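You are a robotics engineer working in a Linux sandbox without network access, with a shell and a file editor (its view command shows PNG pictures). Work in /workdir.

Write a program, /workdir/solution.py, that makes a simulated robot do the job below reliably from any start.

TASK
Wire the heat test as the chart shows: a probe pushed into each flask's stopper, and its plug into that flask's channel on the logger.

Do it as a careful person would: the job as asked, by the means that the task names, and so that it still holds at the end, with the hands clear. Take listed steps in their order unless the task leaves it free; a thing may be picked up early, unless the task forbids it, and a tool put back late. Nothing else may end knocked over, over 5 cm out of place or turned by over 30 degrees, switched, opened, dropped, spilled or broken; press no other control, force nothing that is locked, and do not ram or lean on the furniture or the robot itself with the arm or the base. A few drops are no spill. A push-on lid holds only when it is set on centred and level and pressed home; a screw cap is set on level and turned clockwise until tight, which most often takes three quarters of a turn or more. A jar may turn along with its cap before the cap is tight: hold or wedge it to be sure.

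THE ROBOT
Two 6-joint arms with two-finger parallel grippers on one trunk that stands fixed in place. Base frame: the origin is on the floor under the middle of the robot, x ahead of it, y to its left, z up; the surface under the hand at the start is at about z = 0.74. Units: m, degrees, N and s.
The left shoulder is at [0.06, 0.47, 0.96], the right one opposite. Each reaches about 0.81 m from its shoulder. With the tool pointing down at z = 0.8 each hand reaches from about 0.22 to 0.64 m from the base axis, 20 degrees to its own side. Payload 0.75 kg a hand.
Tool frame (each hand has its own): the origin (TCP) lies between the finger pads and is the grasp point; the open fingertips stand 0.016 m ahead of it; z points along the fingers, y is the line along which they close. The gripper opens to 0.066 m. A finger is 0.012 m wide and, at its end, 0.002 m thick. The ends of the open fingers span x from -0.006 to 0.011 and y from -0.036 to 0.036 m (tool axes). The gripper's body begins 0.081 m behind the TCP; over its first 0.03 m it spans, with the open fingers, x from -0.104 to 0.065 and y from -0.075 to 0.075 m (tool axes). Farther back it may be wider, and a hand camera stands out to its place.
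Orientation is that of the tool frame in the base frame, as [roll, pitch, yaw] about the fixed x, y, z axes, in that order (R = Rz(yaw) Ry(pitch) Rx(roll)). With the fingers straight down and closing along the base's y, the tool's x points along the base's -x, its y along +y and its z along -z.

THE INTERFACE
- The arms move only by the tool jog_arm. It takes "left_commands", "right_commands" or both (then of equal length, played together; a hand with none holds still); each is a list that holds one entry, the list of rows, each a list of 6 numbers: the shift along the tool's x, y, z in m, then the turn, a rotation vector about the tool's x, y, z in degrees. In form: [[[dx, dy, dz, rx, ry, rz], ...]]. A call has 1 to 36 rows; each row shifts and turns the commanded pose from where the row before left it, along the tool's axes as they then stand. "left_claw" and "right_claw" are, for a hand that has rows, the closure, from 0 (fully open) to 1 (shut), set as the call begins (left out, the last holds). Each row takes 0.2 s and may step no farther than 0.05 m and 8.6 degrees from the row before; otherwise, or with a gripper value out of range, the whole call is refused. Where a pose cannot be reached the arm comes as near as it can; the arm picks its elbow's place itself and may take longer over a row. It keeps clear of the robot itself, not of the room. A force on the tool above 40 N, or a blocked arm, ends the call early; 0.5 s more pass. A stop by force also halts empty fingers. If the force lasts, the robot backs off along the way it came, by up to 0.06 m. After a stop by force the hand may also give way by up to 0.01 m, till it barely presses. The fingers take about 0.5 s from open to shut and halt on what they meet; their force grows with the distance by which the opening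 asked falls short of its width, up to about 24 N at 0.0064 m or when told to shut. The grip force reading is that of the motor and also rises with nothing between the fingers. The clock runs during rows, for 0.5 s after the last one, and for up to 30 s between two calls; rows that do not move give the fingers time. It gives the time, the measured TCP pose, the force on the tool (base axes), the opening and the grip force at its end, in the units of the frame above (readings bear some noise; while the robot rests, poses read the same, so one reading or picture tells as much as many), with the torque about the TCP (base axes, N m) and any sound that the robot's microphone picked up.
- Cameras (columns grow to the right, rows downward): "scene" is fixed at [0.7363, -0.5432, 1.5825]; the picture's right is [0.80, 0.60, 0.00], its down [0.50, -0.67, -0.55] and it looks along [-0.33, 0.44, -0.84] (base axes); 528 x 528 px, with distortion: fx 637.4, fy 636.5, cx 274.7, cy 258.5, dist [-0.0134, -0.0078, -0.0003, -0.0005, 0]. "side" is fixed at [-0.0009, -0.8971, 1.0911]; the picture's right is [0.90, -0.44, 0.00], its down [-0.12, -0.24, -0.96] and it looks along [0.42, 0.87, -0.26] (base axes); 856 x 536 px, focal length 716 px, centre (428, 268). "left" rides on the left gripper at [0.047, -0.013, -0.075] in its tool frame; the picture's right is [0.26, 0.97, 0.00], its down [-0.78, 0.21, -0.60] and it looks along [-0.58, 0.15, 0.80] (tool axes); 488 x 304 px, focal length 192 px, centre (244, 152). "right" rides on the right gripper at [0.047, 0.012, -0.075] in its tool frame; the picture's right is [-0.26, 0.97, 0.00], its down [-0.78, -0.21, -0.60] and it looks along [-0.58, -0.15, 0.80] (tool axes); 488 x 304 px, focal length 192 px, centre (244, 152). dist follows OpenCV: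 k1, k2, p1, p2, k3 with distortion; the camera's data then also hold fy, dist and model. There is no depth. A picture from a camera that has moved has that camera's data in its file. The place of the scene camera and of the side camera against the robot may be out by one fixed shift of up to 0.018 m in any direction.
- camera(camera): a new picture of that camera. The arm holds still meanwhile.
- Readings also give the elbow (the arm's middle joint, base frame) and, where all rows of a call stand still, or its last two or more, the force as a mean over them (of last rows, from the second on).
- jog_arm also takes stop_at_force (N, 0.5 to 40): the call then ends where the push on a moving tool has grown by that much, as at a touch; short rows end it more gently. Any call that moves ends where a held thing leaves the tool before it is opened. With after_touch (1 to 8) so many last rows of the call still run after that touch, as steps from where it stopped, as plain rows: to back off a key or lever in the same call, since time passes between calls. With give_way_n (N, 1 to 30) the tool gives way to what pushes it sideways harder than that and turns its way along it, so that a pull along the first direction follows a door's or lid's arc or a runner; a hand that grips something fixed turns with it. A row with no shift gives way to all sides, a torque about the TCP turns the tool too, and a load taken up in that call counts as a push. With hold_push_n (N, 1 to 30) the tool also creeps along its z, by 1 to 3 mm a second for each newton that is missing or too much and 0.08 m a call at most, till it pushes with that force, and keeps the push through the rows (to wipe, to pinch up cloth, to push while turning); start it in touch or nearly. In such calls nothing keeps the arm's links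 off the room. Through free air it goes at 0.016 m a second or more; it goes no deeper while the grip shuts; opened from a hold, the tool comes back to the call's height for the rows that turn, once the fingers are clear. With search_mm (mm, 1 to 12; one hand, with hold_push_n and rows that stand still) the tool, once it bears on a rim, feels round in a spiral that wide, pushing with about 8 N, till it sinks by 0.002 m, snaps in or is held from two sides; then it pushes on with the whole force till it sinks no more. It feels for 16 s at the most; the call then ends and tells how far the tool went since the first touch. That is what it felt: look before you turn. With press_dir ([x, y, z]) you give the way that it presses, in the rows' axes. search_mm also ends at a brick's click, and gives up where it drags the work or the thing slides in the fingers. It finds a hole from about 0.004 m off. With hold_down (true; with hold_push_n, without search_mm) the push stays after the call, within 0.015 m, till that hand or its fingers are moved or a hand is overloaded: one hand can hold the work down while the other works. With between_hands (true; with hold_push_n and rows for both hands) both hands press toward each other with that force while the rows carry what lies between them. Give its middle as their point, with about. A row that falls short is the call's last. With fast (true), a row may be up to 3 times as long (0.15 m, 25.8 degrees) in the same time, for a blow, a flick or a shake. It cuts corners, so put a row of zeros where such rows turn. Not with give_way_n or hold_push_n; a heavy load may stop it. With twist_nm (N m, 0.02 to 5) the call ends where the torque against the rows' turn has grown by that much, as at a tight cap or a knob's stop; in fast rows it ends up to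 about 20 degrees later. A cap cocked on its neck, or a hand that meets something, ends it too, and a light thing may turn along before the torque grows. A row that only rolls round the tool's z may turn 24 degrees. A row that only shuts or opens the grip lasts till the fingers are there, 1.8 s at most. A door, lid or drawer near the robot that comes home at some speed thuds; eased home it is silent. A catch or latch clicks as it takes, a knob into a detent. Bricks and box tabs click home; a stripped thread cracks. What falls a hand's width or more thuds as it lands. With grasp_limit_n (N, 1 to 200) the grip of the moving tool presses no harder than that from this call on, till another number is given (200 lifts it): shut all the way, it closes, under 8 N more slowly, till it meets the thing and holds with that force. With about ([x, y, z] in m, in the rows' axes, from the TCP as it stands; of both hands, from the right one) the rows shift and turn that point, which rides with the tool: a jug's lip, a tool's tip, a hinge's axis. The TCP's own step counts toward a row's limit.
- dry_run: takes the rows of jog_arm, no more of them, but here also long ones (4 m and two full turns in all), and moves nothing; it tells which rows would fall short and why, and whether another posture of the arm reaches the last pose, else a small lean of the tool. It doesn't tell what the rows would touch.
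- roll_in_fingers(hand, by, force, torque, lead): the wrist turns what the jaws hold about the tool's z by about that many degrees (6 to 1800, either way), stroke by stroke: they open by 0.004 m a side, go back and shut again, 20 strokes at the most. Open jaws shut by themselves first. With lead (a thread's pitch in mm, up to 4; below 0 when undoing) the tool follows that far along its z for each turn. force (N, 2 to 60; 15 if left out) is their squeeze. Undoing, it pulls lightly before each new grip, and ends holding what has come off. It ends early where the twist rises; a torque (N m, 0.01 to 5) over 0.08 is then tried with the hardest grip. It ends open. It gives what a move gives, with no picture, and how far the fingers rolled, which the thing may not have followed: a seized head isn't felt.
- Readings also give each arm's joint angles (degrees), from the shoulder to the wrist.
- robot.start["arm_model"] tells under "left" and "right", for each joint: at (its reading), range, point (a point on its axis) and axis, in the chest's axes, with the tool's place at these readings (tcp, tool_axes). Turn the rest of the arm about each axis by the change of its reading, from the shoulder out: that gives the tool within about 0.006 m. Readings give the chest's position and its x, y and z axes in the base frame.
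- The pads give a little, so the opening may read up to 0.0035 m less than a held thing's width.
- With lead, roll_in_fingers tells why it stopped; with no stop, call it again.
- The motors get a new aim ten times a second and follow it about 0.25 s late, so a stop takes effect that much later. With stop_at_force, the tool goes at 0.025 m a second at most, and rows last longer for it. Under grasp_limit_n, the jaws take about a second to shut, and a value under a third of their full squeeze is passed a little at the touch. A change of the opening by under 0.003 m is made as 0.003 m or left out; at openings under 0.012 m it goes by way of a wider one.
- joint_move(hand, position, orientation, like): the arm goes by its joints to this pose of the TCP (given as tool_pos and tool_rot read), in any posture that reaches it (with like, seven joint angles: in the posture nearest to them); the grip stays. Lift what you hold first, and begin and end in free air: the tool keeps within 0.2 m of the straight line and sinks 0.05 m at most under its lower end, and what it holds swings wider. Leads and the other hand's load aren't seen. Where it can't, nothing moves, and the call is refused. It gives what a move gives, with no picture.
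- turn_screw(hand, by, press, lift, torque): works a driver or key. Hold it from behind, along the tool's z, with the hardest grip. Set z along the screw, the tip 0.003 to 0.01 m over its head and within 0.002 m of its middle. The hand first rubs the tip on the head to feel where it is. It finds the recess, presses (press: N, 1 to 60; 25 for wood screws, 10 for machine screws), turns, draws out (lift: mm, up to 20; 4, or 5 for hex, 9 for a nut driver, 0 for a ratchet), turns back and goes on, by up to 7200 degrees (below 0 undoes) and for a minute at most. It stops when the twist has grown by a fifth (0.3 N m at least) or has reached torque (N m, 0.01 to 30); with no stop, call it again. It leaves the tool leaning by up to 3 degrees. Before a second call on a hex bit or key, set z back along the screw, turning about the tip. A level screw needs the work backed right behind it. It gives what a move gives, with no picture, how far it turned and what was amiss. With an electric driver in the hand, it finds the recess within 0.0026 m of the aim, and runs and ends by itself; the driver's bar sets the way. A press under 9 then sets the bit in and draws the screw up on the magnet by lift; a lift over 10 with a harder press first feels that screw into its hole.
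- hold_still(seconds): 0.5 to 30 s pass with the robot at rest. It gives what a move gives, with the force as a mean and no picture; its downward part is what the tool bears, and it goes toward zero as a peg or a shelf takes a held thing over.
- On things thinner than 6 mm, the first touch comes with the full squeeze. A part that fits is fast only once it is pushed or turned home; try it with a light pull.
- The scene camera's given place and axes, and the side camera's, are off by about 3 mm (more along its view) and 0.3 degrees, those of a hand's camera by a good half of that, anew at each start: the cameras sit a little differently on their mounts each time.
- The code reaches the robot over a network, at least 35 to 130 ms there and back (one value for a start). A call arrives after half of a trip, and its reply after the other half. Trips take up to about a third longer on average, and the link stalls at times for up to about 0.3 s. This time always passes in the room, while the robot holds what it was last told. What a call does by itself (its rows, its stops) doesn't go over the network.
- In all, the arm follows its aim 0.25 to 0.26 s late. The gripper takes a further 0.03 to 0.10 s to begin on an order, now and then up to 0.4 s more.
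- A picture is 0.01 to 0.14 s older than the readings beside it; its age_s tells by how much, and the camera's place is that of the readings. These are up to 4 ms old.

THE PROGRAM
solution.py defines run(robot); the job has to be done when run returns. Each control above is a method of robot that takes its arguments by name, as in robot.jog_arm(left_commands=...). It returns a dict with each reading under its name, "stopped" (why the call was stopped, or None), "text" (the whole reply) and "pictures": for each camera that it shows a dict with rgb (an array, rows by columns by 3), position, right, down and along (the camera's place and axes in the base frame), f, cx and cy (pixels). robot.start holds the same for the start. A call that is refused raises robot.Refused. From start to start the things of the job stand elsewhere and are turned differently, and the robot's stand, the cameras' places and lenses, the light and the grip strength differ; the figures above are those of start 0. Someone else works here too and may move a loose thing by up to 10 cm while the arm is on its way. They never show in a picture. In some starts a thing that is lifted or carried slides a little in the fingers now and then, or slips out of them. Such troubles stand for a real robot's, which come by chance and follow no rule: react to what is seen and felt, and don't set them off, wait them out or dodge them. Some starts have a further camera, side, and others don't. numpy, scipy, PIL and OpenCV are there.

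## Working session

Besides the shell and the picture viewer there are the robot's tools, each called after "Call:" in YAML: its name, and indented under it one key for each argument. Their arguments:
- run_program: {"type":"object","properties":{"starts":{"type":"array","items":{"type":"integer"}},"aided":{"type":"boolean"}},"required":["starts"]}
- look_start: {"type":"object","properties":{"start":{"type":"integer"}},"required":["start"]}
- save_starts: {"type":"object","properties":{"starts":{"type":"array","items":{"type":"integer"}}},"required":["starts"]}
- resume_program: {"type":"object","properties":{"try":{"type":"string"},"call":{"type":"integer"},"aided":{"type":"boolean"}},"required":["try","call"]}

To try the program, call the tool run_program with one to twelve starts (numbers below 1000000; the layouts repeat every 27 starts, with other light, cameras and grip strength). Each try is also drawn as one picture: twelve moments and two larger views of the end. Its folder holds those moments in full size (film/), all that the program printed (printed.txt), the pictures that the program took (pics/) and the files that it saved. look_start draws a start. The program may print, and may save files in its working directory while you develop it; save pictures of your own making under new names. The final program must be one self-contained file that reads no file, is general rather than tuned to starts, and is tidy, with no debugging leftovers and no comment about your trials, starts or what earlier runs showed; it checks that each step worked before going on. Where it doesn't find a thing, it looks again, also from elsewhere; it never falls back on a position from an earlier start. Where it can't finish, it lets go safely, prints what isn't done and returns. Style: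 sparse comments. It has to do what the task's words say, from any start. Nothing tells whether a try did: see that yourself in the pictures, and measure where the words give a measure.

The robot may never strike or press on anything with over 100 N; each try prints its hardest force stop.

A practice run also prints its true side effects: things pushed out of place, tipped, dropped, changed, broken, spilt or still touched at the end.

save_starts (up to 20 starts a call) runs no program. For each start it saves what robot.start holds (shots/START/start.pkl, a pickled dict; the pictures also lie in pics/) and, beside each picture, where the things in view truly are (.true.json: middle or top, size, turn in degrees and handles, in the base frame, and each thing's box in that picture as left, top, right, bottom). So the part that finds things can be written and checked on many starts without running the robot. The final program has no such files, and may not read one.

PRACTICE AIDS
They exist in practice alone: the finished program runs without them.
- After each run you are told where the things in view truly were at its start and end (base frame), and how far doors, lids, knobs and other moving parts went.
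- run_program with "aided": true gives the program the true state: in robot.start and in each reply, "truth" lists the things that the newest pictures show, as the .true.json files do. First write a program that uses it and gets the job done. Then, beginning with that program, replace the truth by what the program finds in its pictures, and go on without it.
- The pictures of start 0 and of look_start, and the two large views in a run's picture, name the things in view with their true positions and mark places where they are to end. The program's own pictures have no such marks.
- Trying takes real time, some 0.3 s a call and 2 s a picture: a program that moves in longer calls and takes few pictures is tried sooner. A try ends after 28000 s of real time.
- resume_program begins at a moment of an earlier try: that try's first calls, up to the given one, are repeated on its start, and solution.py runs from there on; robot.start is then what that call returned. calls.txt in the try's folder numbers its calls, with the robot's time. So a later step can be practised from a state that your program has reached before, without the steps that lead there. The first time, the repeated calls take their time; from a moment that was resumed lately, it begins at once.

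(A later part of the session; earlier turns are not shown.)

View /workdir/runs/035_start59/film.png

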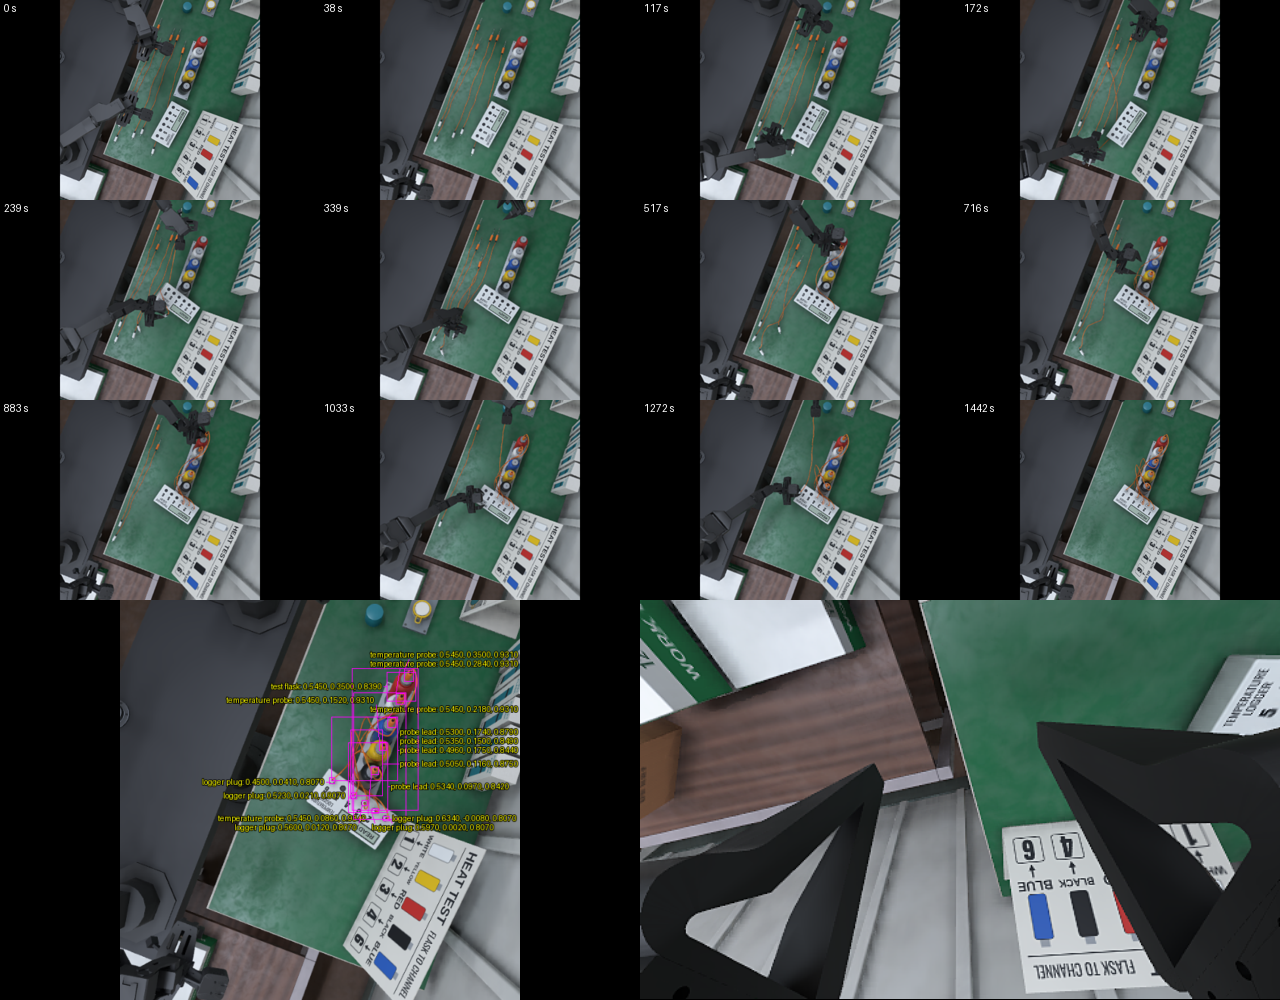

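```bash
cd /workdir && wc -l src/*.py && cat src/h_loose.py src/i_job.py
```

```text
   86 src/a_geom.py
  187 src/b_arm.py
  154 src/c_shot.py
  295 src/d_find.py
  115 src/d_read.py
  204 src/e_room.py
  217 src/f_grasp.py
  209 src/g_fit.py
  201 src/h_loose.py
  217 src/i_job.py
 1885 total


class Loose:
    """The parts of one kind that are not yet in place, each under a number that stays with it, and their arm."""

    def __init__(self, room, kind, arm):
        self.room, self.kind, self.arm = room, kind, arm
        self.parts, self.seen, self.shots = {}, set(), []
        self.failed, self.laid = defaultdict(list), defaultdict(list)
        self.missed = np.zeros(3)
        self.held = None

    def note(self, shots, count):
        """Number the parts that these pictures show, and keep numbers for those still to be found."""
        centre = np.array([0.38, 0.32 * self.arm.sign, self.room.table + RADIUS])
        parts = distinct([part for shot in shots if shot.arm is self.arm for part in self.find(shot, centre, (0.22, 0.32))])
        self.parts = dict(enumerate((parts + [Part(centre, self.arm.sign * Y, 0)] * count)[:count]))

    def others(self, number):
        return [part for n, part in self.parts.items() if n != number]

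    def plan(self, number, working):
        return plan_grasp(self.room, self.arm, self.kind, self.parts[number], self.others(number), working, self.failed[number])

    def awkward(self, number):
        return all(not plan or plan[1] > 50 for plan in (self.plan(number, False), self.plan(number, True)))

    def find(self, shot, centre, half):
        parts = find_parts(shot, self.kind, np.r_[centre[:2], self.room.table + RADIUS], half)
        return [part for part in parts if part.score > 0.25 and self.room.in_sight(shot.origin, part.centre)]

    def look(self, points, used, found):
        """Take one more picture of some of these points; returns those that it could not show."""
        shot, rest = self.room.look_at(self.arm, points, used)
        if shot:
            self.shots.append(shot)
            found[:] = distinct(found + self.find(shot, shot.origin, 0.28))
        return rest

    def match(self, found):
        """Give the found parts their numbers, so that as few as possible have moved."""
        if not found:
            return {}
        numbers = list(self.parts)
        cost = [[np.sqrt(length(old.centre - new.centre) + 0.02 * length(old.axis - new.axis) + 0.002) - 0.01 * new.score
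                 for new in found] for old in self.parts.values()]
        return {numbers[i]: found[j] for i, j in zip(*linear_sum_assignment(cost))}

    def scan(self, wanted):
        """Bring the places up to date, searching ever wider until the wanted parts are seen; returns the numbers seen."""
        found, used, self.shots = [], [], []
        points = np.array([part.centre for part in self.parts.values()])
        while len(points) and len(found) < len(self.parts):
            points = self.look(points, used, found)
        moved = [(self.parts[n].centre, part.centre) for n, part in self.match(found).items()]
        moved = [old for old, new in moved if length(new - old) > 0.05]
        if moved:
            self.look(np.array(moved), used, found)
        for reach, looks in ((0.0, 2), (0.12, 4), (0.35, 8), (1.0, 12)):
            missing = [number for number in self.parts if number not in self.match(found)]
            if not missing or (reach > 0.12 and not set(missing) & set(wanted)):
                break
            centres = np.array([self.parts[number].centre for number in missing])
            grid = sheet([0.2, -0.62, centres[0, 2]], X, Y, (0.56, 1.25), 0.05).reshape(-1, 3)
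            points = np.vstack([centres, grid[(length(grid[:, None] - centres).min(1) < reach) & (self.room.distance(grid) > 0)]])
            for _ in range(looks):
                if len(points) and len(found) < len(self.parts):
                    points = self.look(points, used, found)
        seen = self.match(found)
        debug('scan', self.kind.name, len(used), 'looks;', {n: ((seen[n].centre - p.centre)[:2] * 1e3).round().tolist() if n in seen else None for n, p in self.parts.items()}, len(found))
        self.parts.update(seen)
        self.seen = set(seen)
        return self.seen

    def pinch(self, number, grasp):
        """Come down on a part, looking again on the way, shut the fingers on it and lift it a little."""
        arm, kind = self.arm, self.kind

        def above(height):
            part = self.parts[number]
            return peering(arm, grasp_pose(kind, part.centre, part.axis, grasp)[0], height)

        def look_again():
            old = self.parts[number]
            near = [part for part in self.find(arm.shoot(), old.centre, 0.012) if part.axis @ old.axis > 0.95]
            debug('refind', near and (((near[0].centre - old.centre) * 1e3).round(1), round(np.cross(old.axis, near[0].axis)[2] / DEG, 1), round(near[0].score, 1)))
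            if near:
                self.parts[number] = near[0]
            elif length(old.centre - self.missed) > 0.006:
                self.missed = old.centre
                raise Trouble(f'a {kind.name} is not where it was')

        debug('== grasp', kind.name, number, self.parts[number].centre[:2], self.parts[number].axis[:2].round(2), (np.array(grasp[:3]) / DEG).round())
        hold = grasp_pose(kind, Z, X, grasp)[1]
        self.failed[number].append(grasp)
        arm.jaws(GAPE)
        self.room.travel(arm, above(0.05))
        look_again()
        arm.glide(above(0.022))
        look_again()
        arm.glide(above(0.006))
        arm.land(above(0), hold.front)
        debug('down', ((apply(arm.tool(), hold.front) - apply(above(0), hold.front)) * 1e3).round(1), arm.force)
        arm.jaws(0)
        debug('width', arm.width)
        if not arm.holds():
            raise Trouble(f'the fingers did not close on a {kind.name} alone')
        self.held = Held(number, grasp, hold)
        arm.glide(backed_off(arm.tool(), 0.02))
        self.check_grip()
        self.failed[number].clear()

    def check_grip(self):
        if not self.arm.holds():
            self.held = None
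            raise Trouble(f'a {self.kind.name} has slipped out')

    def where(self):
        """The middle of the held part."""
        front, axis = self.held.hold
        return apply(self.arm.tool(), front - self.kind.body / 2 * axis)

    def carry(self, T, tether=None):
        self.room.travel(self.arm, T, part_points(self.kind, *self.held.hold), tether)
        self.check_grip()

    def outward(self, centre):
        """The hand pose that holds the part at a place, with its tip to the hand's own side."""
        T = grasp_pose(self.kind, np.array(centre), heading(self.arm.sign * np.radians([90, 75, 60, 45])), self.held.grasp)[0]
        return T[(self.arm.kin.room(self.arm.solve(T)) > 8 * DEG).argmax()]

    def way(self, T, tether):
        """Joint angles, some centimetres apart, that carry the held part to a pose if the other hand makes room."""
        arm, steps = self.arm, [self.arm.q]
        stops = self.room.route(arm, T, part_points(self.kind, *self.held.hold), tether, alone=True)
        if not stops:
            raise Trouble(f'no free way for a {self.kind.name}')
        for q in stops:
            far = length(arm.tool(q)[:3, 3] - arm.tool(steps[-1])[:3, 3])
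            steps += list(np.linspace(steps[-1], q, 2 + int(far / 0.06))[1:])
        return steps[1:]

    def release(self):
        arm, self.held = self.arm, None
        arm.jaws(max(GAPE, arm.width + 0.005))
        if arm.tool()[2, 3] < self.room.table + 0.05:
            arm.glide(backed_off(arm.tool(), 0.04))

    def lay_down(self, tether=None):
        """Put the held part on a free place where it is easy to take."""
        self.check_grip()
        number, grasp, hold = self.held
        part = plan_place(self, number, grasp, tether)
        self.laid[number].append(part.centre)
        debug('lay', self.kind.name, number, part.centre[:2], part.axis[:2].round(2), tether is None or round(length(part.centre - tether), 2))
        T = grasp_pose(self.kind, part.centre, part.axis, grasp)[0]
        self.carry(backed_off(T, 0.035), tether)
        self.parts[number] = part
        self.arm.glide(backed_off(T, 0.012))
        self.arm.land(shifted(T, 0.001 * Z), hold.front)
        self.release()

    def pick_up(self, number):
        """Pick a part up in a way that suits its insertion, unless another is much easier."""
        fine, rough = self.plan(number, True), self.plan(number, False)
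        debug('plans', fine and round(fine[1]), rough and round(rough[1]))
        if not fine and not rough:
            raise Trouble(f'a {self.kind.name} lies where it cannot be gripped')
        self.pinch(number, (rough if not fine or (rough and fine[1] > rough[1] + 25) else fine)[0])

    def take(self, number, tether=None):
        """Get a part into the hand for its insertion; one that is held awkwardly is laid down and taken anew."""
        if not self.held:
            self.pick_up(number)
        if self.held.grasp.tilt < min(WORKING_TILTS) * DEG:
            self.lay_down(tether)
            self.locate(number)
            fine = self.plan(number, True)
            if not fine:
                raise Trouble(f'a {self.kind.name} lies awkwardly')
            self.pinch(number, fine[0])

    def locate(self, number):
        if number not in self.scan([number]):
            raise Trouble(f'a {self.kind.name} was not found')

    def fitting(self, index):
        """Raise the held part, and see how it lies in the hand."""
        self.arm.glide(shifted(self.arm.tool(), max(self.room.table + 0.06 - self.where()[2], 0) * Z), 0.015)
        self.check_grip()
        seen = measure_hold([self.arm.shoot()], self.kind, self.held.hold)
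        return Fitting(self.room, self.arm, self.kind, self.room.opening(self.kind, index), *seen)

    def insert(self, fitting, index, tether):
        """Put the held part into an opening; True if it went home."""
        fitting.enter(tether)
        home = fitting.seat()
        self.room.standing.append((self.kind, index))
        del self.parts[self.held.number]
        self.held = None
        return home


# x, y, z, yaw, tilt and bank of the left hand; the right one mirrors them.
SURVEY = [(0.30, 0.20, 1.05, 0, -10, 0), (0.40, 0.16, 1.04, -30, -15, 0), (0.42, 0.14, 1.00, -15, 20, 0),
          (0.34, 0.20, 1.00, 10, 35, 0), (0.42, 0.30, 1.08, -35, 30, 0), (0.36, 0.36, 1.12, -40, 0, -20),
          (0.42, 0.40, 1.02, 0, -15, 0), (0.28, 0.40, 1.00, 20, -20, 0), (0.30, 0.30, 0.98, -70, -35, 0),
          (0.38, 0.26, 1.00, -90, -45, 0), (0.36, 0.18, 1.06, -90, -20, 20), (0.30, 0.14, 1.10, -45, 5, 15)]


def sweep(arm, offset):
    """Pictures of the table from many sides."""
    arm.jaws(arm.OPENING)
    shots = [arm.shoot()]
    for x, y, z, yaw, tilt, bank in SURVEY:
        R = aimed(arm.sign * yaw * DEG, tilt * DEG, arm.sign * bank * DEG)
        q = arm.solve(pose(np.add([x, y, z], offset) * [1, arm.sign, 1], R))
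        if arm.kin.room(q) > -4 * DEG:
            arm.move(q, 0.035)
            shots.append(arm.shoot())
    return shots


def attempt(step, *args):
    """Run a step that the job can do without."""
    try:
        step(*args)
    except Trouble as trouble:
        print(f'Going on although {trouble}.')


class Job:
    def __init__(self, robot):
        self.arms = self.left, self.right = [Arm(robot, side) for side in ('left', 'right')]
        self.room = Room(self.arms)
        self.probes = self.plugs = None
        self.wiring = []
        self.partner = {}
        self.plugged = {}
        self.tries = Counter()
        self.undone = []

    def survey(self):
        """Calibrate both arms, find the logger, the flasks and the leads, and read the chart."""
        for arm in self.arms:
            arm.move(arm.solve(parked(arm)), 0.035)
        for offset in ((0, 0, 0), (0.015, -0.03, 0.01), (-0.02, 0.03, 0.015), (0, -0.06, 0.02)):
            self.room, shots = Room(self.arms), []
            for arm in self.arms:
                shots += sweep(arm, offset)
                self.room.park(arm)
            try:
                return self.understand(shots)
            except Trouble as trouble:
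                print(f'Looking again: {trouble}.')
        raise Trouble('the bench could not be made out')

    def understand(self, shots):
        room, points = self.room, calibrate(self.arms, shots)
        room.sockets = find_sockets(shots, np.array([0.52, -0.08, room.table + LOGGER_HEIGHT]), (0.17, 0.42))
        if room.sockets is None:
            raise Trouble('the logger was not found')
        room.table = np.median(room.sockets[:, 2]) - LOGGER_HEIGHT
        holes = find_flasks(shots, np.array([0.54, 0.22, room.table + FLASK_HEIGHT]), (0.16, 0.36))
        room.holes = sorted(holes, key=lambda hole: length(hole - room.sockets[0]))
        room.chart = find_chart(points, room.logger_frame())
        room.marks = top_marks(shots, room.logger_frame(), 0.14)[0]
        room.clutter = find_clutter(shots, room.table)
        self.wiring = read_chart(shots, room)
        self.probes, self.plugs = Loose(room, PROBE, self.left), Loose(room, PLUG, self.right)
        for loose in (self.probes, self.plugs):
            loose.note(shots, len(self.wiring))
        debug('table', room.table, 'wiring', np.array(self.wiring).T.tolist(), [[p.centre[:2].round(3).tolist() for p in l.parts.values()] for l in (self.probes, self.plugs)])

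    def tether(self, probe):
        """Where the other end of a probe's lead is held fast, if it is."""
        for socket, number in self.plugged.items():
            if number == probe:
                return self.room.sockets[socket] + (PLUG.body + BOOT) * Z
        return self.plugs.where() if self.plugs.held else None

    def next_plug(self):
        """The plug in sight that lies farthest back, unless another lead runs along it or it has given trouble."""
        plugs = self.plugs

        def cost(number):
            centre = plugs.parts[number].centre
            crowded = any(lead_distance(centre, other) < 0.02 for other in plugs.others(number))
            return 0.1 * crowded + 0.04 * self.tries[number] + plugs.awkward(number) - centre[0]

        if not plugs.scan([]) and not plugs.scan(plugs.parts):
            raise Trouble('a plug was not found')
        return min(plugs.seen, key=cost)

    def tug(self):
        """Lift the held plug until one probe follows; returns that probe's number."""
        probes, plugs = self.probes, self.plugs
        free = [n for n in probes.parts if n not in self.partner.values()]
        if len(free) == 1:
            return free[0]
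        for rise in (0.05, 0.04, 0.04, 0.03, 0.03):
            before, known = dict(probes.parts), probes.seen
            away = unit((plugs.where() - np.mean([before[n].centre for n in free], 0)) * [0.3, 1, 0])
            plugs.carry(shifted(self.right.tool(), 0.018 * away + rise * Z))
            known = known & probes.scan(free)
            gone = {n: (probes.parts[n].centre - before[n].centre) @ away for n in free}
            first, second = sorted(free, key=gone.get)[::-1][:2]
            if known >= {first, second} and gone[second] > max(0.009, 0.4 * gone[first]):
                self.tries[plugs.held.number] += 4
                raise Trouble('another lead lies on the one that was lifted')
            if known >= set(free) and 0.009 < gone[first] < 0.06 and gone[second] < 0.4 * gone[first]:
                return first
        plugs.failed[plugs.held.number].append(plugs.held.grasp)
        raise Trouble('no single probe followed a plug')

    def draw_out(self, probe):
        """Move the held plug out of the other hand's way, and pull its probe into the open if it lies awkwardly."""
        probes, plugs = self.probes, self.plugs
        aside, height = probes.parts[probe].centre[1] - 0.48, self.room.table + 0.08
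        if plugs.where()[1] > aside + 0.03:
            plugs.carry(plugs.outward([0.34, aside, height]))
        probes.locate(probe)
        for _ in range(2):
            if probes.awkward(probe):
                x, y, _ = probes.parts[probe].centre
                front = 0.28 if x > 0.36 else 0.42
                plugs.carry(plugs.outward([front, y - np.sqrt(max((SPAN + 0.14) ** 2 - (x - front) ** 2, 0)), height]))
                probes.locate(probe)

    def carry_lead(self, probe_pose, plug_pose):
        """Carry both ends of a lead in turns, the probe going ahead as far as the lead allows."""

        def apart(left, right):
            return length((self.left.tool(left) - self.right.tool(right))[:3, 3])

        probe_way, plug_way = self.probes.way(probe_pose, plug_pose[:3, 3]), self.plugs.way(plug_pose, self.probes.where())
        while probe_way or plug_way:
            if probe_way and plug_way:
                ahead = apart(probe_way[0], self.right.q) < max(SPAN + 0.01, apart(self.left.q, plug_way[0]))
            else:
                ahead = bool(probe_way)
            loose, way = (self.probes, probe_way) if ahead else (self.plugs, plug_way)
            loose.arm.move(way.pop(0), 0.022)
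            debug('  carry', loose.kind.name, loose.where().round(2), round(length(self.probes.where() - self.plugs.where()), 2), loose.arm.force)
            loose.check_grip()
            if length(loose.arm.force[:2]) > 20:
                raise Trouble('a lead has caught on something')

    def plug_in(self, socket):
        """Take a lead by both ends; the probe is held out, so that the lead hangs clear of the logger."""
        room, probes, plugs = self.room, self.probes, self.plugs
        probes.scan(probes.parts)
        room.follow_logger(self.right)
        plug = self.next_plug()
        self.tries[plug] += 1
        plugs.take(plug)
        if plug not in self.partner:
            self.partner[plug] = self.tug()
            debug('partner', self.partner)
        probe, fitting = self.partner[plug], plugs.fitting(socket)
        self.draw_out(probe)
        probes.pick_up(probe)
        anchor = fitting.spot + (PLUG.body + BOOT) * Z
        self.carry_lead(plan_hold_out(room, self.left, probes.held.grasp, anchor), fitting.hovering())
        home = plugs.insert(fitting, socket, probes.where())
        self.plugged[socket] = probe
        attempt(room.park, self.right)
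        return home

    def probe_in(self, socket, flask):
        probes, probe = self.probes, self.plugged[socket]
        tether = self.tether(probe)
        if not probes.held:
            probes.locate(probe)
        probes.take(probe, tether)
        fitting = probes.fitting(flask)
        fitting.swing_in(tether)
        return probes.insert(fitting, flask, tether)

    def free_hands(self):
        """Put down or let go of whatever the fingers have."""
        for loose in (self.probes, self.plugs):
            for _ in range(3):
                if loose.held:
                    attempt(loose.lay_down, self.tether(loose.held.number) if loose is self.probes else None)
            if loose.held or loose.arm.width < GAPE - 0.005:
                attempt(loose.release)

    def persist(self, what, step, *args):
        """Try a step until it works, and note it if it does not."""
        for _ in range(8):
            try:
                if step(*args):
                    return
                break
            except Trouble as trouble:
                print(f'Trying again with {what}: {trouble}.')
                self.free_hands()
        self.undone.append(what)

    def wire(self):
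        for socket, flask in self.wiring:
            self.persist(f'the plug for socket {socket + 1}', self.plug_in, socket)
            if socket in self.plugged:
                self.persist(f'the probe for socket {socket + 1}', self.probe_in, socket, flask)
        for arm in self.arms:
            attempt(self.room.park, arm)


def run(robot):
    job = Job(robot)
    try:
        job.survey()
    except Trouble as trouble:
        print(f'Nothing is wired: {trouble}.')
        return
    job.wire()
    print('Not done: ' + ', '.join(job.undone) + '.' if job.undone else 'All leads are wired as the chart shows.')
```

```bash
cd /workdir && cat src/a_geom.py src/b_arm.py src/c_shot.py
```

```text
"""Wires the heat test: each lead's plug into a logger channel, its probe into that channel's flask."""
from collections import Counter, defaultdict, namedtuple
from itertools import combinations

import cv2
import numpy as np
from scipy import ndimage
from scipy.optimize import least_squares, linear_sum_assignment
from scipy.spatial import KDTree
from scipy.spatial.transform import Rotation
from scipy.special import expit

X, Y, Z = np.eye(3)
DEG = np.pi / 180


class Trouble(Exception):
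    """A step did not work out."""


def unit(v):
    return v / np.linalg.norm(v, axis=-1, keepdims=True)


def length(v):
    return np.linalg.norm(v, axis=-1)


def heading(angle):
    return np.stack([np.cos(angle), np.sin(angle), 0 * np.asarray(angle)], -1)


def wrap(angle):
    return (angle + np.pi) % (2 * np.pi) - np.pi


def turn(axis, angle):
    """Rotation matrices about one unit axis."""
    k = np.cross(np.eye(3), axis)
    angle = np.asarray(angle, float)[..., None, None]
    return np.eye(3) + np.sin(angle) * k + (1 - np.cos(angle)) * (k @ k)


def rotation(vector):
    return Rotation.from_rotvec(vector).as_matrix()


def rotation_vector(R):
    return Rotation.from_matrix(R).as_rotvec()


def pose(p, R=np.eye(3)):
    p = np.asarray(p, float)
    T = np.zeros(np.broadcast_shapes(p.shape[:-1], R.shape[:-2]) + (4, 4))
    T[..., :3, :3], T[..., :3, 3], T[..., 3, 3] = R, p, 1
    return T


def inverse(T):
    R = np.swapaxes(T[..., :3, :3], -1, -2)
    return pose(-(R @ T[..., :3, 3:])[..., 0], R)


def apply(T, points):
    return np.asarray(points) @ np.swapaxes(T[..., :3, :3], -1, -2) + (
        T[..., None, :3, 3] if T.ndim > 2 and np.ndim(points) > 1 else T[..., :3, 3])


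def shifted(T, by):
    return pose(by) @ T


def backed_off(T, height):
    """The higher tool pose from which the hand comes down without moving along its line of closing."""
    across = T[..., :3, 1]
    return shifted(T, height * unit(Z - across * across[..., 2:]))


def placed(tool_point, at, R):
    """The tool pose with orientation R that puts a point of the tool frame at a place."""
    return pose(at - R @ tool_point, R)


def aimed(yaw, tilt, bank=0.0):
    """Fingers down, then tilted forward, banked and yawed."""
    return turn(Z, yaw) @ turn(X, bank) @ turn(Y, -np.asarray(tilt)) @ np.diag([-1.0, 1, -1])


class Kinematics:
    """Closed-form model of one arm; angles are waist, shoulder, elbow, roll, pitch, roll."""
    SIGN = np.array([-1, 1, 1, -1, 1, -1])
    FLANGE = turn(Y, np.pi / 2)

    def __init__(self, model, chest):
        moving = [i for i, (low, high) in enumerate(model['range']) if high > low]
        points = np.array(model['point'])[moving] + chest
        tool = pose(model['tcp'] + chest, np.array(model['tool_axes']).T)
        self.shoulder = points[1]
        self.links = length(np.diff([points[1], points[2], points[4], tool[:3, 3]], axis=0))
        zero = self.solve(tool) - self.SIGN * np.radians(model['at'])[moving]
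        zero[[0, 3, 4, 5]] = 0
        limits = np.radians(model['range'])[moving] * self.SIGN[:, None] + zero[:, None]
        self.low, self.high = np.sort(limits).T

    def joints(self, q):
        """Elbow, wrist and tool pose."""
        q = np.moveaxis(q, -1, 0)
        R = turn(Z, q[0]) @ turn(Y, q[1])
        elbow = self.shoulder + self.links[0] * R[..., 0]
        R = R @ turn(Y, q[2])
        wrist = elbow + self.links[1] * R[..., 0]
        R = R @ turn(X, q[3]) @ turn(Y, q[4]) @ turn(X, q[5])
        return elbow, wrist, pose(wrist + self.links[2] * R[..., 0], R @ self.FLANGE)

    def tool(self, q):
        return self.joints(q)[2]

    def solve(self, T):
        """Elbow-up angles with a positive wrist pitch; nan where the arm is too short."""
        a, b, c = self.links
        w = T[..., :3, 3] - c * T[..., :3, 2] - self.shoulder
        d = length(w)
        with np.errstate(invalid='ignore'):
            q0 = np.arctan2(w[..., 1], w[..., 0])
            q1 = -np.arcsin(w[..., 2] / d) - np.arccos((a * a + d * d - b * b) / (2 * a * d))
            q2 = np.arccos((d * d - a * a - b * b) / (2 * a * b))
            M = turn(Y, -q1 - q2) @ turn(Z, -q0) @ T[..., :3, :3] @ self.FLANGE.T
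            return np.stack([q0, q1, q2, np.arctan2(M[..., 1, 0], -M[..., 2, 0]),
                             np.arccos(np.clip(M[..., 0, 0], -1, 1)),
                             np.arctan2(M[..., 0, 1], M[..., 0, 2])], -1)

    def room(self, q):
        """Least angle left before a joint limit, a straight elbow or a straight wrist."""
        room = np.minimum(np.minimum(q - self.low, self.high - q).min(-1),
                          np.minimum(q[..., 2], q[..., 4]) - 8 * DEG)
        return np.nan_to_num(room, nan=-1.0)


class Arm:
    """One arm with its calibration; poses are true poses in the base frame."""
    OPENING = 0.066
    FRICTION = np.array([0.12, 0.72, 0.36, 0.18, 0.26, 0.08]) * DEG
    GIVE = np.array([0.2, 0.21, 0.19, 0.95, 0.39, 2.5]) * DEG  # for each N m

    def __init__(self, robot, side):
        self.robot, self.side = robot, side
        self.sign = 1 if side == 'left' else -1
        start = robot.start
        self.kin = Kinematics(start['arm_model'][side], np.array(start['chest position']))
        self.calibration = np.zeros(15)
        self.read(start)
        self.aim = self.q.copy()
        self.drag = np.zeros(6)
        self.mount = self.lens = None
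        self.trail, self.offsets = [], []

    def read(self, reply):
        R = Rotation.from_euler('xyz', reply[self.side + '_tool_rot'], degrees=True).as_matrix()
        self.q = self.kin.solve(pose(reply[self.side + '_tool_pos'], R))
        self.width = reply[self.side + '_gripper_width']
        self.force = np.array(reply[self.side + '_wrist_force'])
        self.snapped = 'snap' in str(reply.get('heard'))

    def holds(self):
        return 0.0112 < self.width < 0.0155

    def tool(self, q=None, calibration=None):
        c = self.calibration if calibration is None else calibration
        return shifted(self.kin.tool((self.q if q is None else q) + c[:6]), c[6:9])

    def eye(self, calibration=None):
        """The camera's pose in the tool frame."""
        c = self.calibration if calibration is None else calibration
        return self.mount @ pose(c[9:12], rotation(c[12:]))

    def solve(self, T):
        return self.kin.solve(shifted(T, -self.calibration[6:9])) - self.calibration[:6]

    def send(self, aims, width=None):
        """Play a list of commanded joint angles."""
        options = {} if width is None else {self.side + '_claw': float(np.clip(1 - width / self.OPENING, 0, 1))}
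        for first in range(0, len(aims), 36):
            part = np.array(aims[first:first + 36])
            poses = self.kin.tool(np.vstack([self.aim, part]))
            steps = inverse(poses[:-1]) @ poses[1:]
            rows = np.hstack([steps[:, :3, 3], rotation_vector(steps[:, :3, :3]) / DEG])
            lead = self.aim - self.q
            try:
                reply = self.robot.jog_arm(**{self.side + '_commands': [rows.tolist()]}, **options)
            except self.robot.Refused as refusal:
                raise Trouble(f'a move was refused ({refusal})')
            self.read(reply)
            self.aim = part[-1]
            self.drag = np.clip(self.drag + self.aim - self.q - lead, -self.FRICTION, self.FRICTION)
            if reply['stopped']:
                self.aim, self.drag = self.q.copy(), np.zeros(6)
                raise Trouble(f"the {self.side} arm was stopped ({reply['stopped']})")

    def steps_to(self, q, step):
        """Joint-space steps from the present command to q."""
        count = 1
        while True:
            aims = np.linspace(self.aim, q, count + 1)
            T = self.kin.tool(aims)
            steps = inverse(T[:-1]) @ T[1:]
            need = max(length(steps[:, :3, 3]).max() / step, np.abs(aims[1] - aims[0]).max() / (8 * DEG),
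                       length(rotation_vector(steps[:, :3, :3])).max() / min(7.5 * DEG, 5 * step))
            if need <= 1:
                return aims[1:]
            count = max(count + 1, int(count * need))

    def move(self, q, step=0.03, sag=None):
        """Go to joint angles, leading each joint by its friction and its sag."""
        if not self.kin.room(q) > -6 * DEG:
            raise Trouble(f'a pose is out of reach of the {self.side} arm')
        error = q - self.q
        drag = self.drag + (np.sign(error) * self.FRICTION - self.drag) * np.minimum(abs(error) / (0.1 * DEG), 1)
        if sag is None:
            sag = self.sag() * (1 if abs(error).max() < 6 * DEG else 0.3)
        self.send(self.steps_to(q + drag + sag, step))
        if length(self.tool()[:3, 3] - self.tool(q)[:3, 3]) > 0.04:
            self.relax(np.clip(sag, -1.5 * DEG, 1.5 * DEG))
            raise Trouble(f'the {self.side} arm was held back')

    def glide(self, T, step=0.01):
        self.move(self.solve(T), step)

    def settle(self, T, point, within, tries=3):
        """Correct until a point of the tool frame is where this pose puts it, or the hand bears on something."""
        for _ in range(tries):
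            if length(apply(self.tool(), point) - apply(T, point)) < within or self.force[2] > 9:
                break
            self.glide(T, 0.004)

    def land(self, T, point):
        """Come down to a pose in short steps, or rest lightly on what the hand meets before it."""
        sag = self.sag()
        for _ in range(7):
            gap = apply(self.tool(), point) - apply(T, point)
            if length(gap) < 0.0015:
                break
            self.glide(shifted(T, max(gap[2] - 0.0025, 0) * Z), 0.004)
            if self.force[2] > 9:
                self.relax(sag)
                break

    def sag(self):
        """How far the command leads the joints, friction aside."""
        return self.aim - self.q - self.drag

    def sag_under(self, point, force):
        """The further sag with which a point of the tool frame exerts a force."""
        levers = (apply(self.tool(self.q + 1e-5 * np.eye(6)), point) - apply(self.tool(), point)) / 1e-5
        return self.GIVE * (levers @ force)

    def relax(self, sag):
        """Take back any push that the command has built up since it had this sag."""
        self.send(self.steps_to(self.q + sag, 0.012))
        self.drag = np.zeros(6)

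    def jaws(self, width):
        try:
            self.send([self.aim] * 4, width)
        except Trouble:  # fingers that scrape along something may set off a stop
            self.send([self.aim] * 4, width)

    def shoot(self):
        picture = self.robot.camera(camera=self.side)['pictures'][self.side]
        if self.mount is None:
            self.mount = inverse(self.kin.tool(self.q)) @ camera_pose(picture)
        shot = Shot(self, picture)
        self.lens = self.lens or shot
        return shot


def camera_pose(picture):
    axes = np.c_[picture['right'], picture['down'], picture['along']]
    return pose(picture['position'], Rotation.from_matrix(axes).as_matrix())


class Shot:
    """A picture of a hand camera."""

    def __init__(self, arm, picture):
        self.arm, self.width = arm, arm.width
        self.rgb = np.asarray(picture['rgb'], np.float32)
        self.f, self.centre = picture['f'], np.array([picture['cx'] - 0.5, picture['cy'] - 0.5])
        self.q = arm.kin.solve(camera_pose(picture) @ inverse(arm.mount))
        self.locate()

    def locate(self):
        self.tool = self.arm.tool(self.q)
        self.pose = self.tool @ self.arm.eye()
        self.origin = self.pose[:3, 3]

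    def sight(self, pixels):
        """Lines of sight in the camera's frame."""
        flat = (np.asarray(pixels) - self.centre) / self.f
        return unit(np.concatenate([flat, np.ones_like(flat[..., :1])], -1))

    def rays(self, pixels):
        return self.sight(pixels) @ self.pose[:3, :3].T

    def project(self, points):
        p = (points - self.origin) @ self.pose[:3, :3]
        return self.centre + self.f * p[..., :2] / np.maximum(p[..., 2:], 1e-3)

    def at_height(self, pixels, z):
        rays = self.rays(pixels)
        return self.origin + rays * (z - self.origin[2]) / rays[..., 2:]

    def free(self, pixels):
        """Which pixels lie in the picture and clear of the fingers."""
        eye = self.arm.eye()
        rays, (x, y, z) = self.sight(pixels) @ eye[:3, :3].T, eye[:3, 3]
        near = (0.015 - 0.36 * z - x) / np.minimum(rays[..., 0] + 0.36 * rays[..., 2], -1e-3)
        far = (-0.010 + 0.36 * z - x) / np.minimum(rays[..., 0] - 0.36 * rays[..., 2], -1e-3)
        aside = np.maximum(*(abs(y + t * rays[..., 1]) - 0.08 * (0.016 - z - t * rays[..., 2]) for t in (near, far)))
        inside = (abs(pixels - self.centre) < self.centre - 1).all(-1)
        return inside & ((z + near * rays[..., 2] > 0.021) | (aside < self.width / 2 - 0.0003))

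    def sees(self, points):
        return self.free(self.project(points))

    def sample(self, points, image=None):
        """Colours where these points appear."""
        pixels = self.project(points).astype(np.float32)
        image = self.rgb if image is None else image
        grid = pixels if pixels.ndim == 3 else pixels.reshape(-1, 1, 2)
        values = cv2.remap(image, grid, None, cv2.INTER_LINEAR, borderMode=cv2.BORDER_REPLICATE)
        return values.reshape(pixels.shape[:-1] + image.shape[2:])


def features(shot):
    grey = np.sqrt(shot.rgb.mean(2) * 255).astype(np.uint8)
    sift = cv2.SIFT_create(contrastThreshold=0.02, enable_precise_upscale=True)
    points, words = sift.detectAndCompute(grey, None)
    pixels = np.array([p.pt for p in points])
    keep = shot.free(pixels) & shot.free(pixels + [0, 6]) & np.array([p.size < 9 for p in points])
    words = words[keep]
    return shot.sight(pixels[keep]), np.sqrt(words / words.sum(1, keepdims=True))


def calibrate(arms, shots):
    """Fit joint offsets, base shifts and camera mounts so that matched lines of sight meet.

    Returns the points where they meet.
    """
    found = [features(shot) for shot in shots]
    first, second, a, b = [], [], [], []
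    for i, (sights_i, words_i) in enumerate(found):
        for j, (sights_j, words_j) in enumerate(found[:i]):
            gap = np.sqrt(np.maximum(2 - 2 * words_i @ words_j.T, 0))
            best, own = gap.argmin(1), np.arange(len(gap))
            two = np.partition(gap, 1, axis=1)
            good = (two[:, 0] < 0.8 * two[:, 1]) & (gap.argmin(0)[best] == own)
            if good.sum() >= 8:
                first += [i] * good.sum()
                second += [j] * good.sum()
                a.append(sights_i[good])
                b.append(sights_j[best[good]])
    if not a:
        raise Trouble('no features to calibrate the arms')
    first, second, a, b = np.array(first), np.array(second), np.vstack(a), np.vstack(b)
    owner = np.array([arms.index(shot.arm) for shot in shots])
    q = np.array([shot.q for shot in shots])
    spread = np.tile(np.r_[np.radians([0.8, 0.4, 0.4, 2.2, 1.6, 2.8]), [0.0007] * 3,
                           0.0012, 0.0012, 0.0022, [0.18 * DEG] * 3], len(arms))

    def lines(x):
        cameras = np.zeros((len(shots), 4, 4))
        for k, (arm, c) in enumerate(zip(arms, (x * spread).reshape(len(arms), -1))):
            cameras[owner == k] = arm.tool(q[owner == k], c) @ arm.eye(c)
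        u = np.einsum('nij,nj->ni', cameras[first, :3, :3], a)
        v = np.einsum('nij,nj->ni', cameras[second, :3, :3], b)
        return cameras[first, :3, 3], cameras[second, :3, 3] - cameras[first, :3, 3], u, v

    def misses(x):
        _, base, u, v = lines(x)
        across = np.cross(base, u), np.cross(base, v)
        return shots[0].f * (across[0] * v).sum(1) / np.hypot(*map(length, across))

    x = np.zeros(len(spread))
    for scale in np.geomspace(8, 0.5, 16):
        miss = misses(x)
        slope = np.stack([(misses(x + 1e-3 * e) - miss) / 1e-3 for e in np.eye(len(x))], 1)
        weight = 1 / (1 + (miss / scale) ** 2) ** 2 / (2 * scale) ** 2
        x -= np.linalg.solve(slope.T * weight @ slope + np.eye(len(x)), slope.T * weight @ miss + x)
    for arm, c in zip(arms, (x * spread).reshape(len(arms), -1)):
        arm.calibration = c
    for shot in shots:
        shot.locate()
    agree = abs(misses(x)) < 1
    debug('calibration', len(agree), agree.sum(), np.median(abs(misses(x)[agree])), '\n', (x * spread).reshape(2, -1) / ([DEG] * 6 + [1e-3] * 6 + [DEG] * 3))
    if min((agree & (owner[first] == k) & (owner[second] == k)).sum() for k in range(len(arms))) < 150:
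        raise Trouble('too few features to calibrate the arms')
    origin, base, u, v = lines(x)
    normal = np.cross(u, v)
    depth = (np.cross(base, v) * normal).sum(1) / (normal ** 2).sum(1)
    return (origin + u * depth[:, None])[agree & (depth > 0.05) & (length(normal) > 0.15)]


def sheet(origin, down, right, size, step):
    """A grid of points on a plane."""
    rows, columns = (np.arange(0, side, step) for side in size)
    return origin + rows[:, None, None] * down + columns[:, None] * right


def level_sheet(centre, half, step):
    half = np.broadcast_to(half, 2)
    return sheet(centre - np.r_[half, 0], X, Y, 2 * half, step)


def mosaic(shots, points, count=5, room=None):
    """The look of a plane: the median of the sharpest views of each point, nan where unseen."""
    normal = unit(np.cross(points[1, 0] - points[0, 0], points[0, 1] - points[0, 0]))
    worth = np.array([shot.sees(points) * abs((points - shot.origin) @ normal) / length(points - shot.origin) ** 2
                      for shot in shots], np.float32)
    if room:
        for shot, value in zip(shots, worth):
            value *= cv2.resize(room.in_sight(shot.origin, points[4::8, 4::8]).astype(np.float32), value.shape[::-1]) > 0.9
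    best = np.argsort(-worth, 0)[:count]
    colours = np.take_along_axis(np.array([shot.sample(points) for shot in shots]), best[..., None], 0)
    seen = np.take_along_axis(worth, best, 0) > 0
    colours = np.sort(np.where(seen[..., None], colours, np.nan), 0)
    middle = np.maximum(seen.sum(0) - 1, 0)[None, ..., None] / 2
    return sum(np.take_along_axis(colours, f(middle).astype(int), 0)[0] for f in (np.floor, np.ceil)) / 2
```

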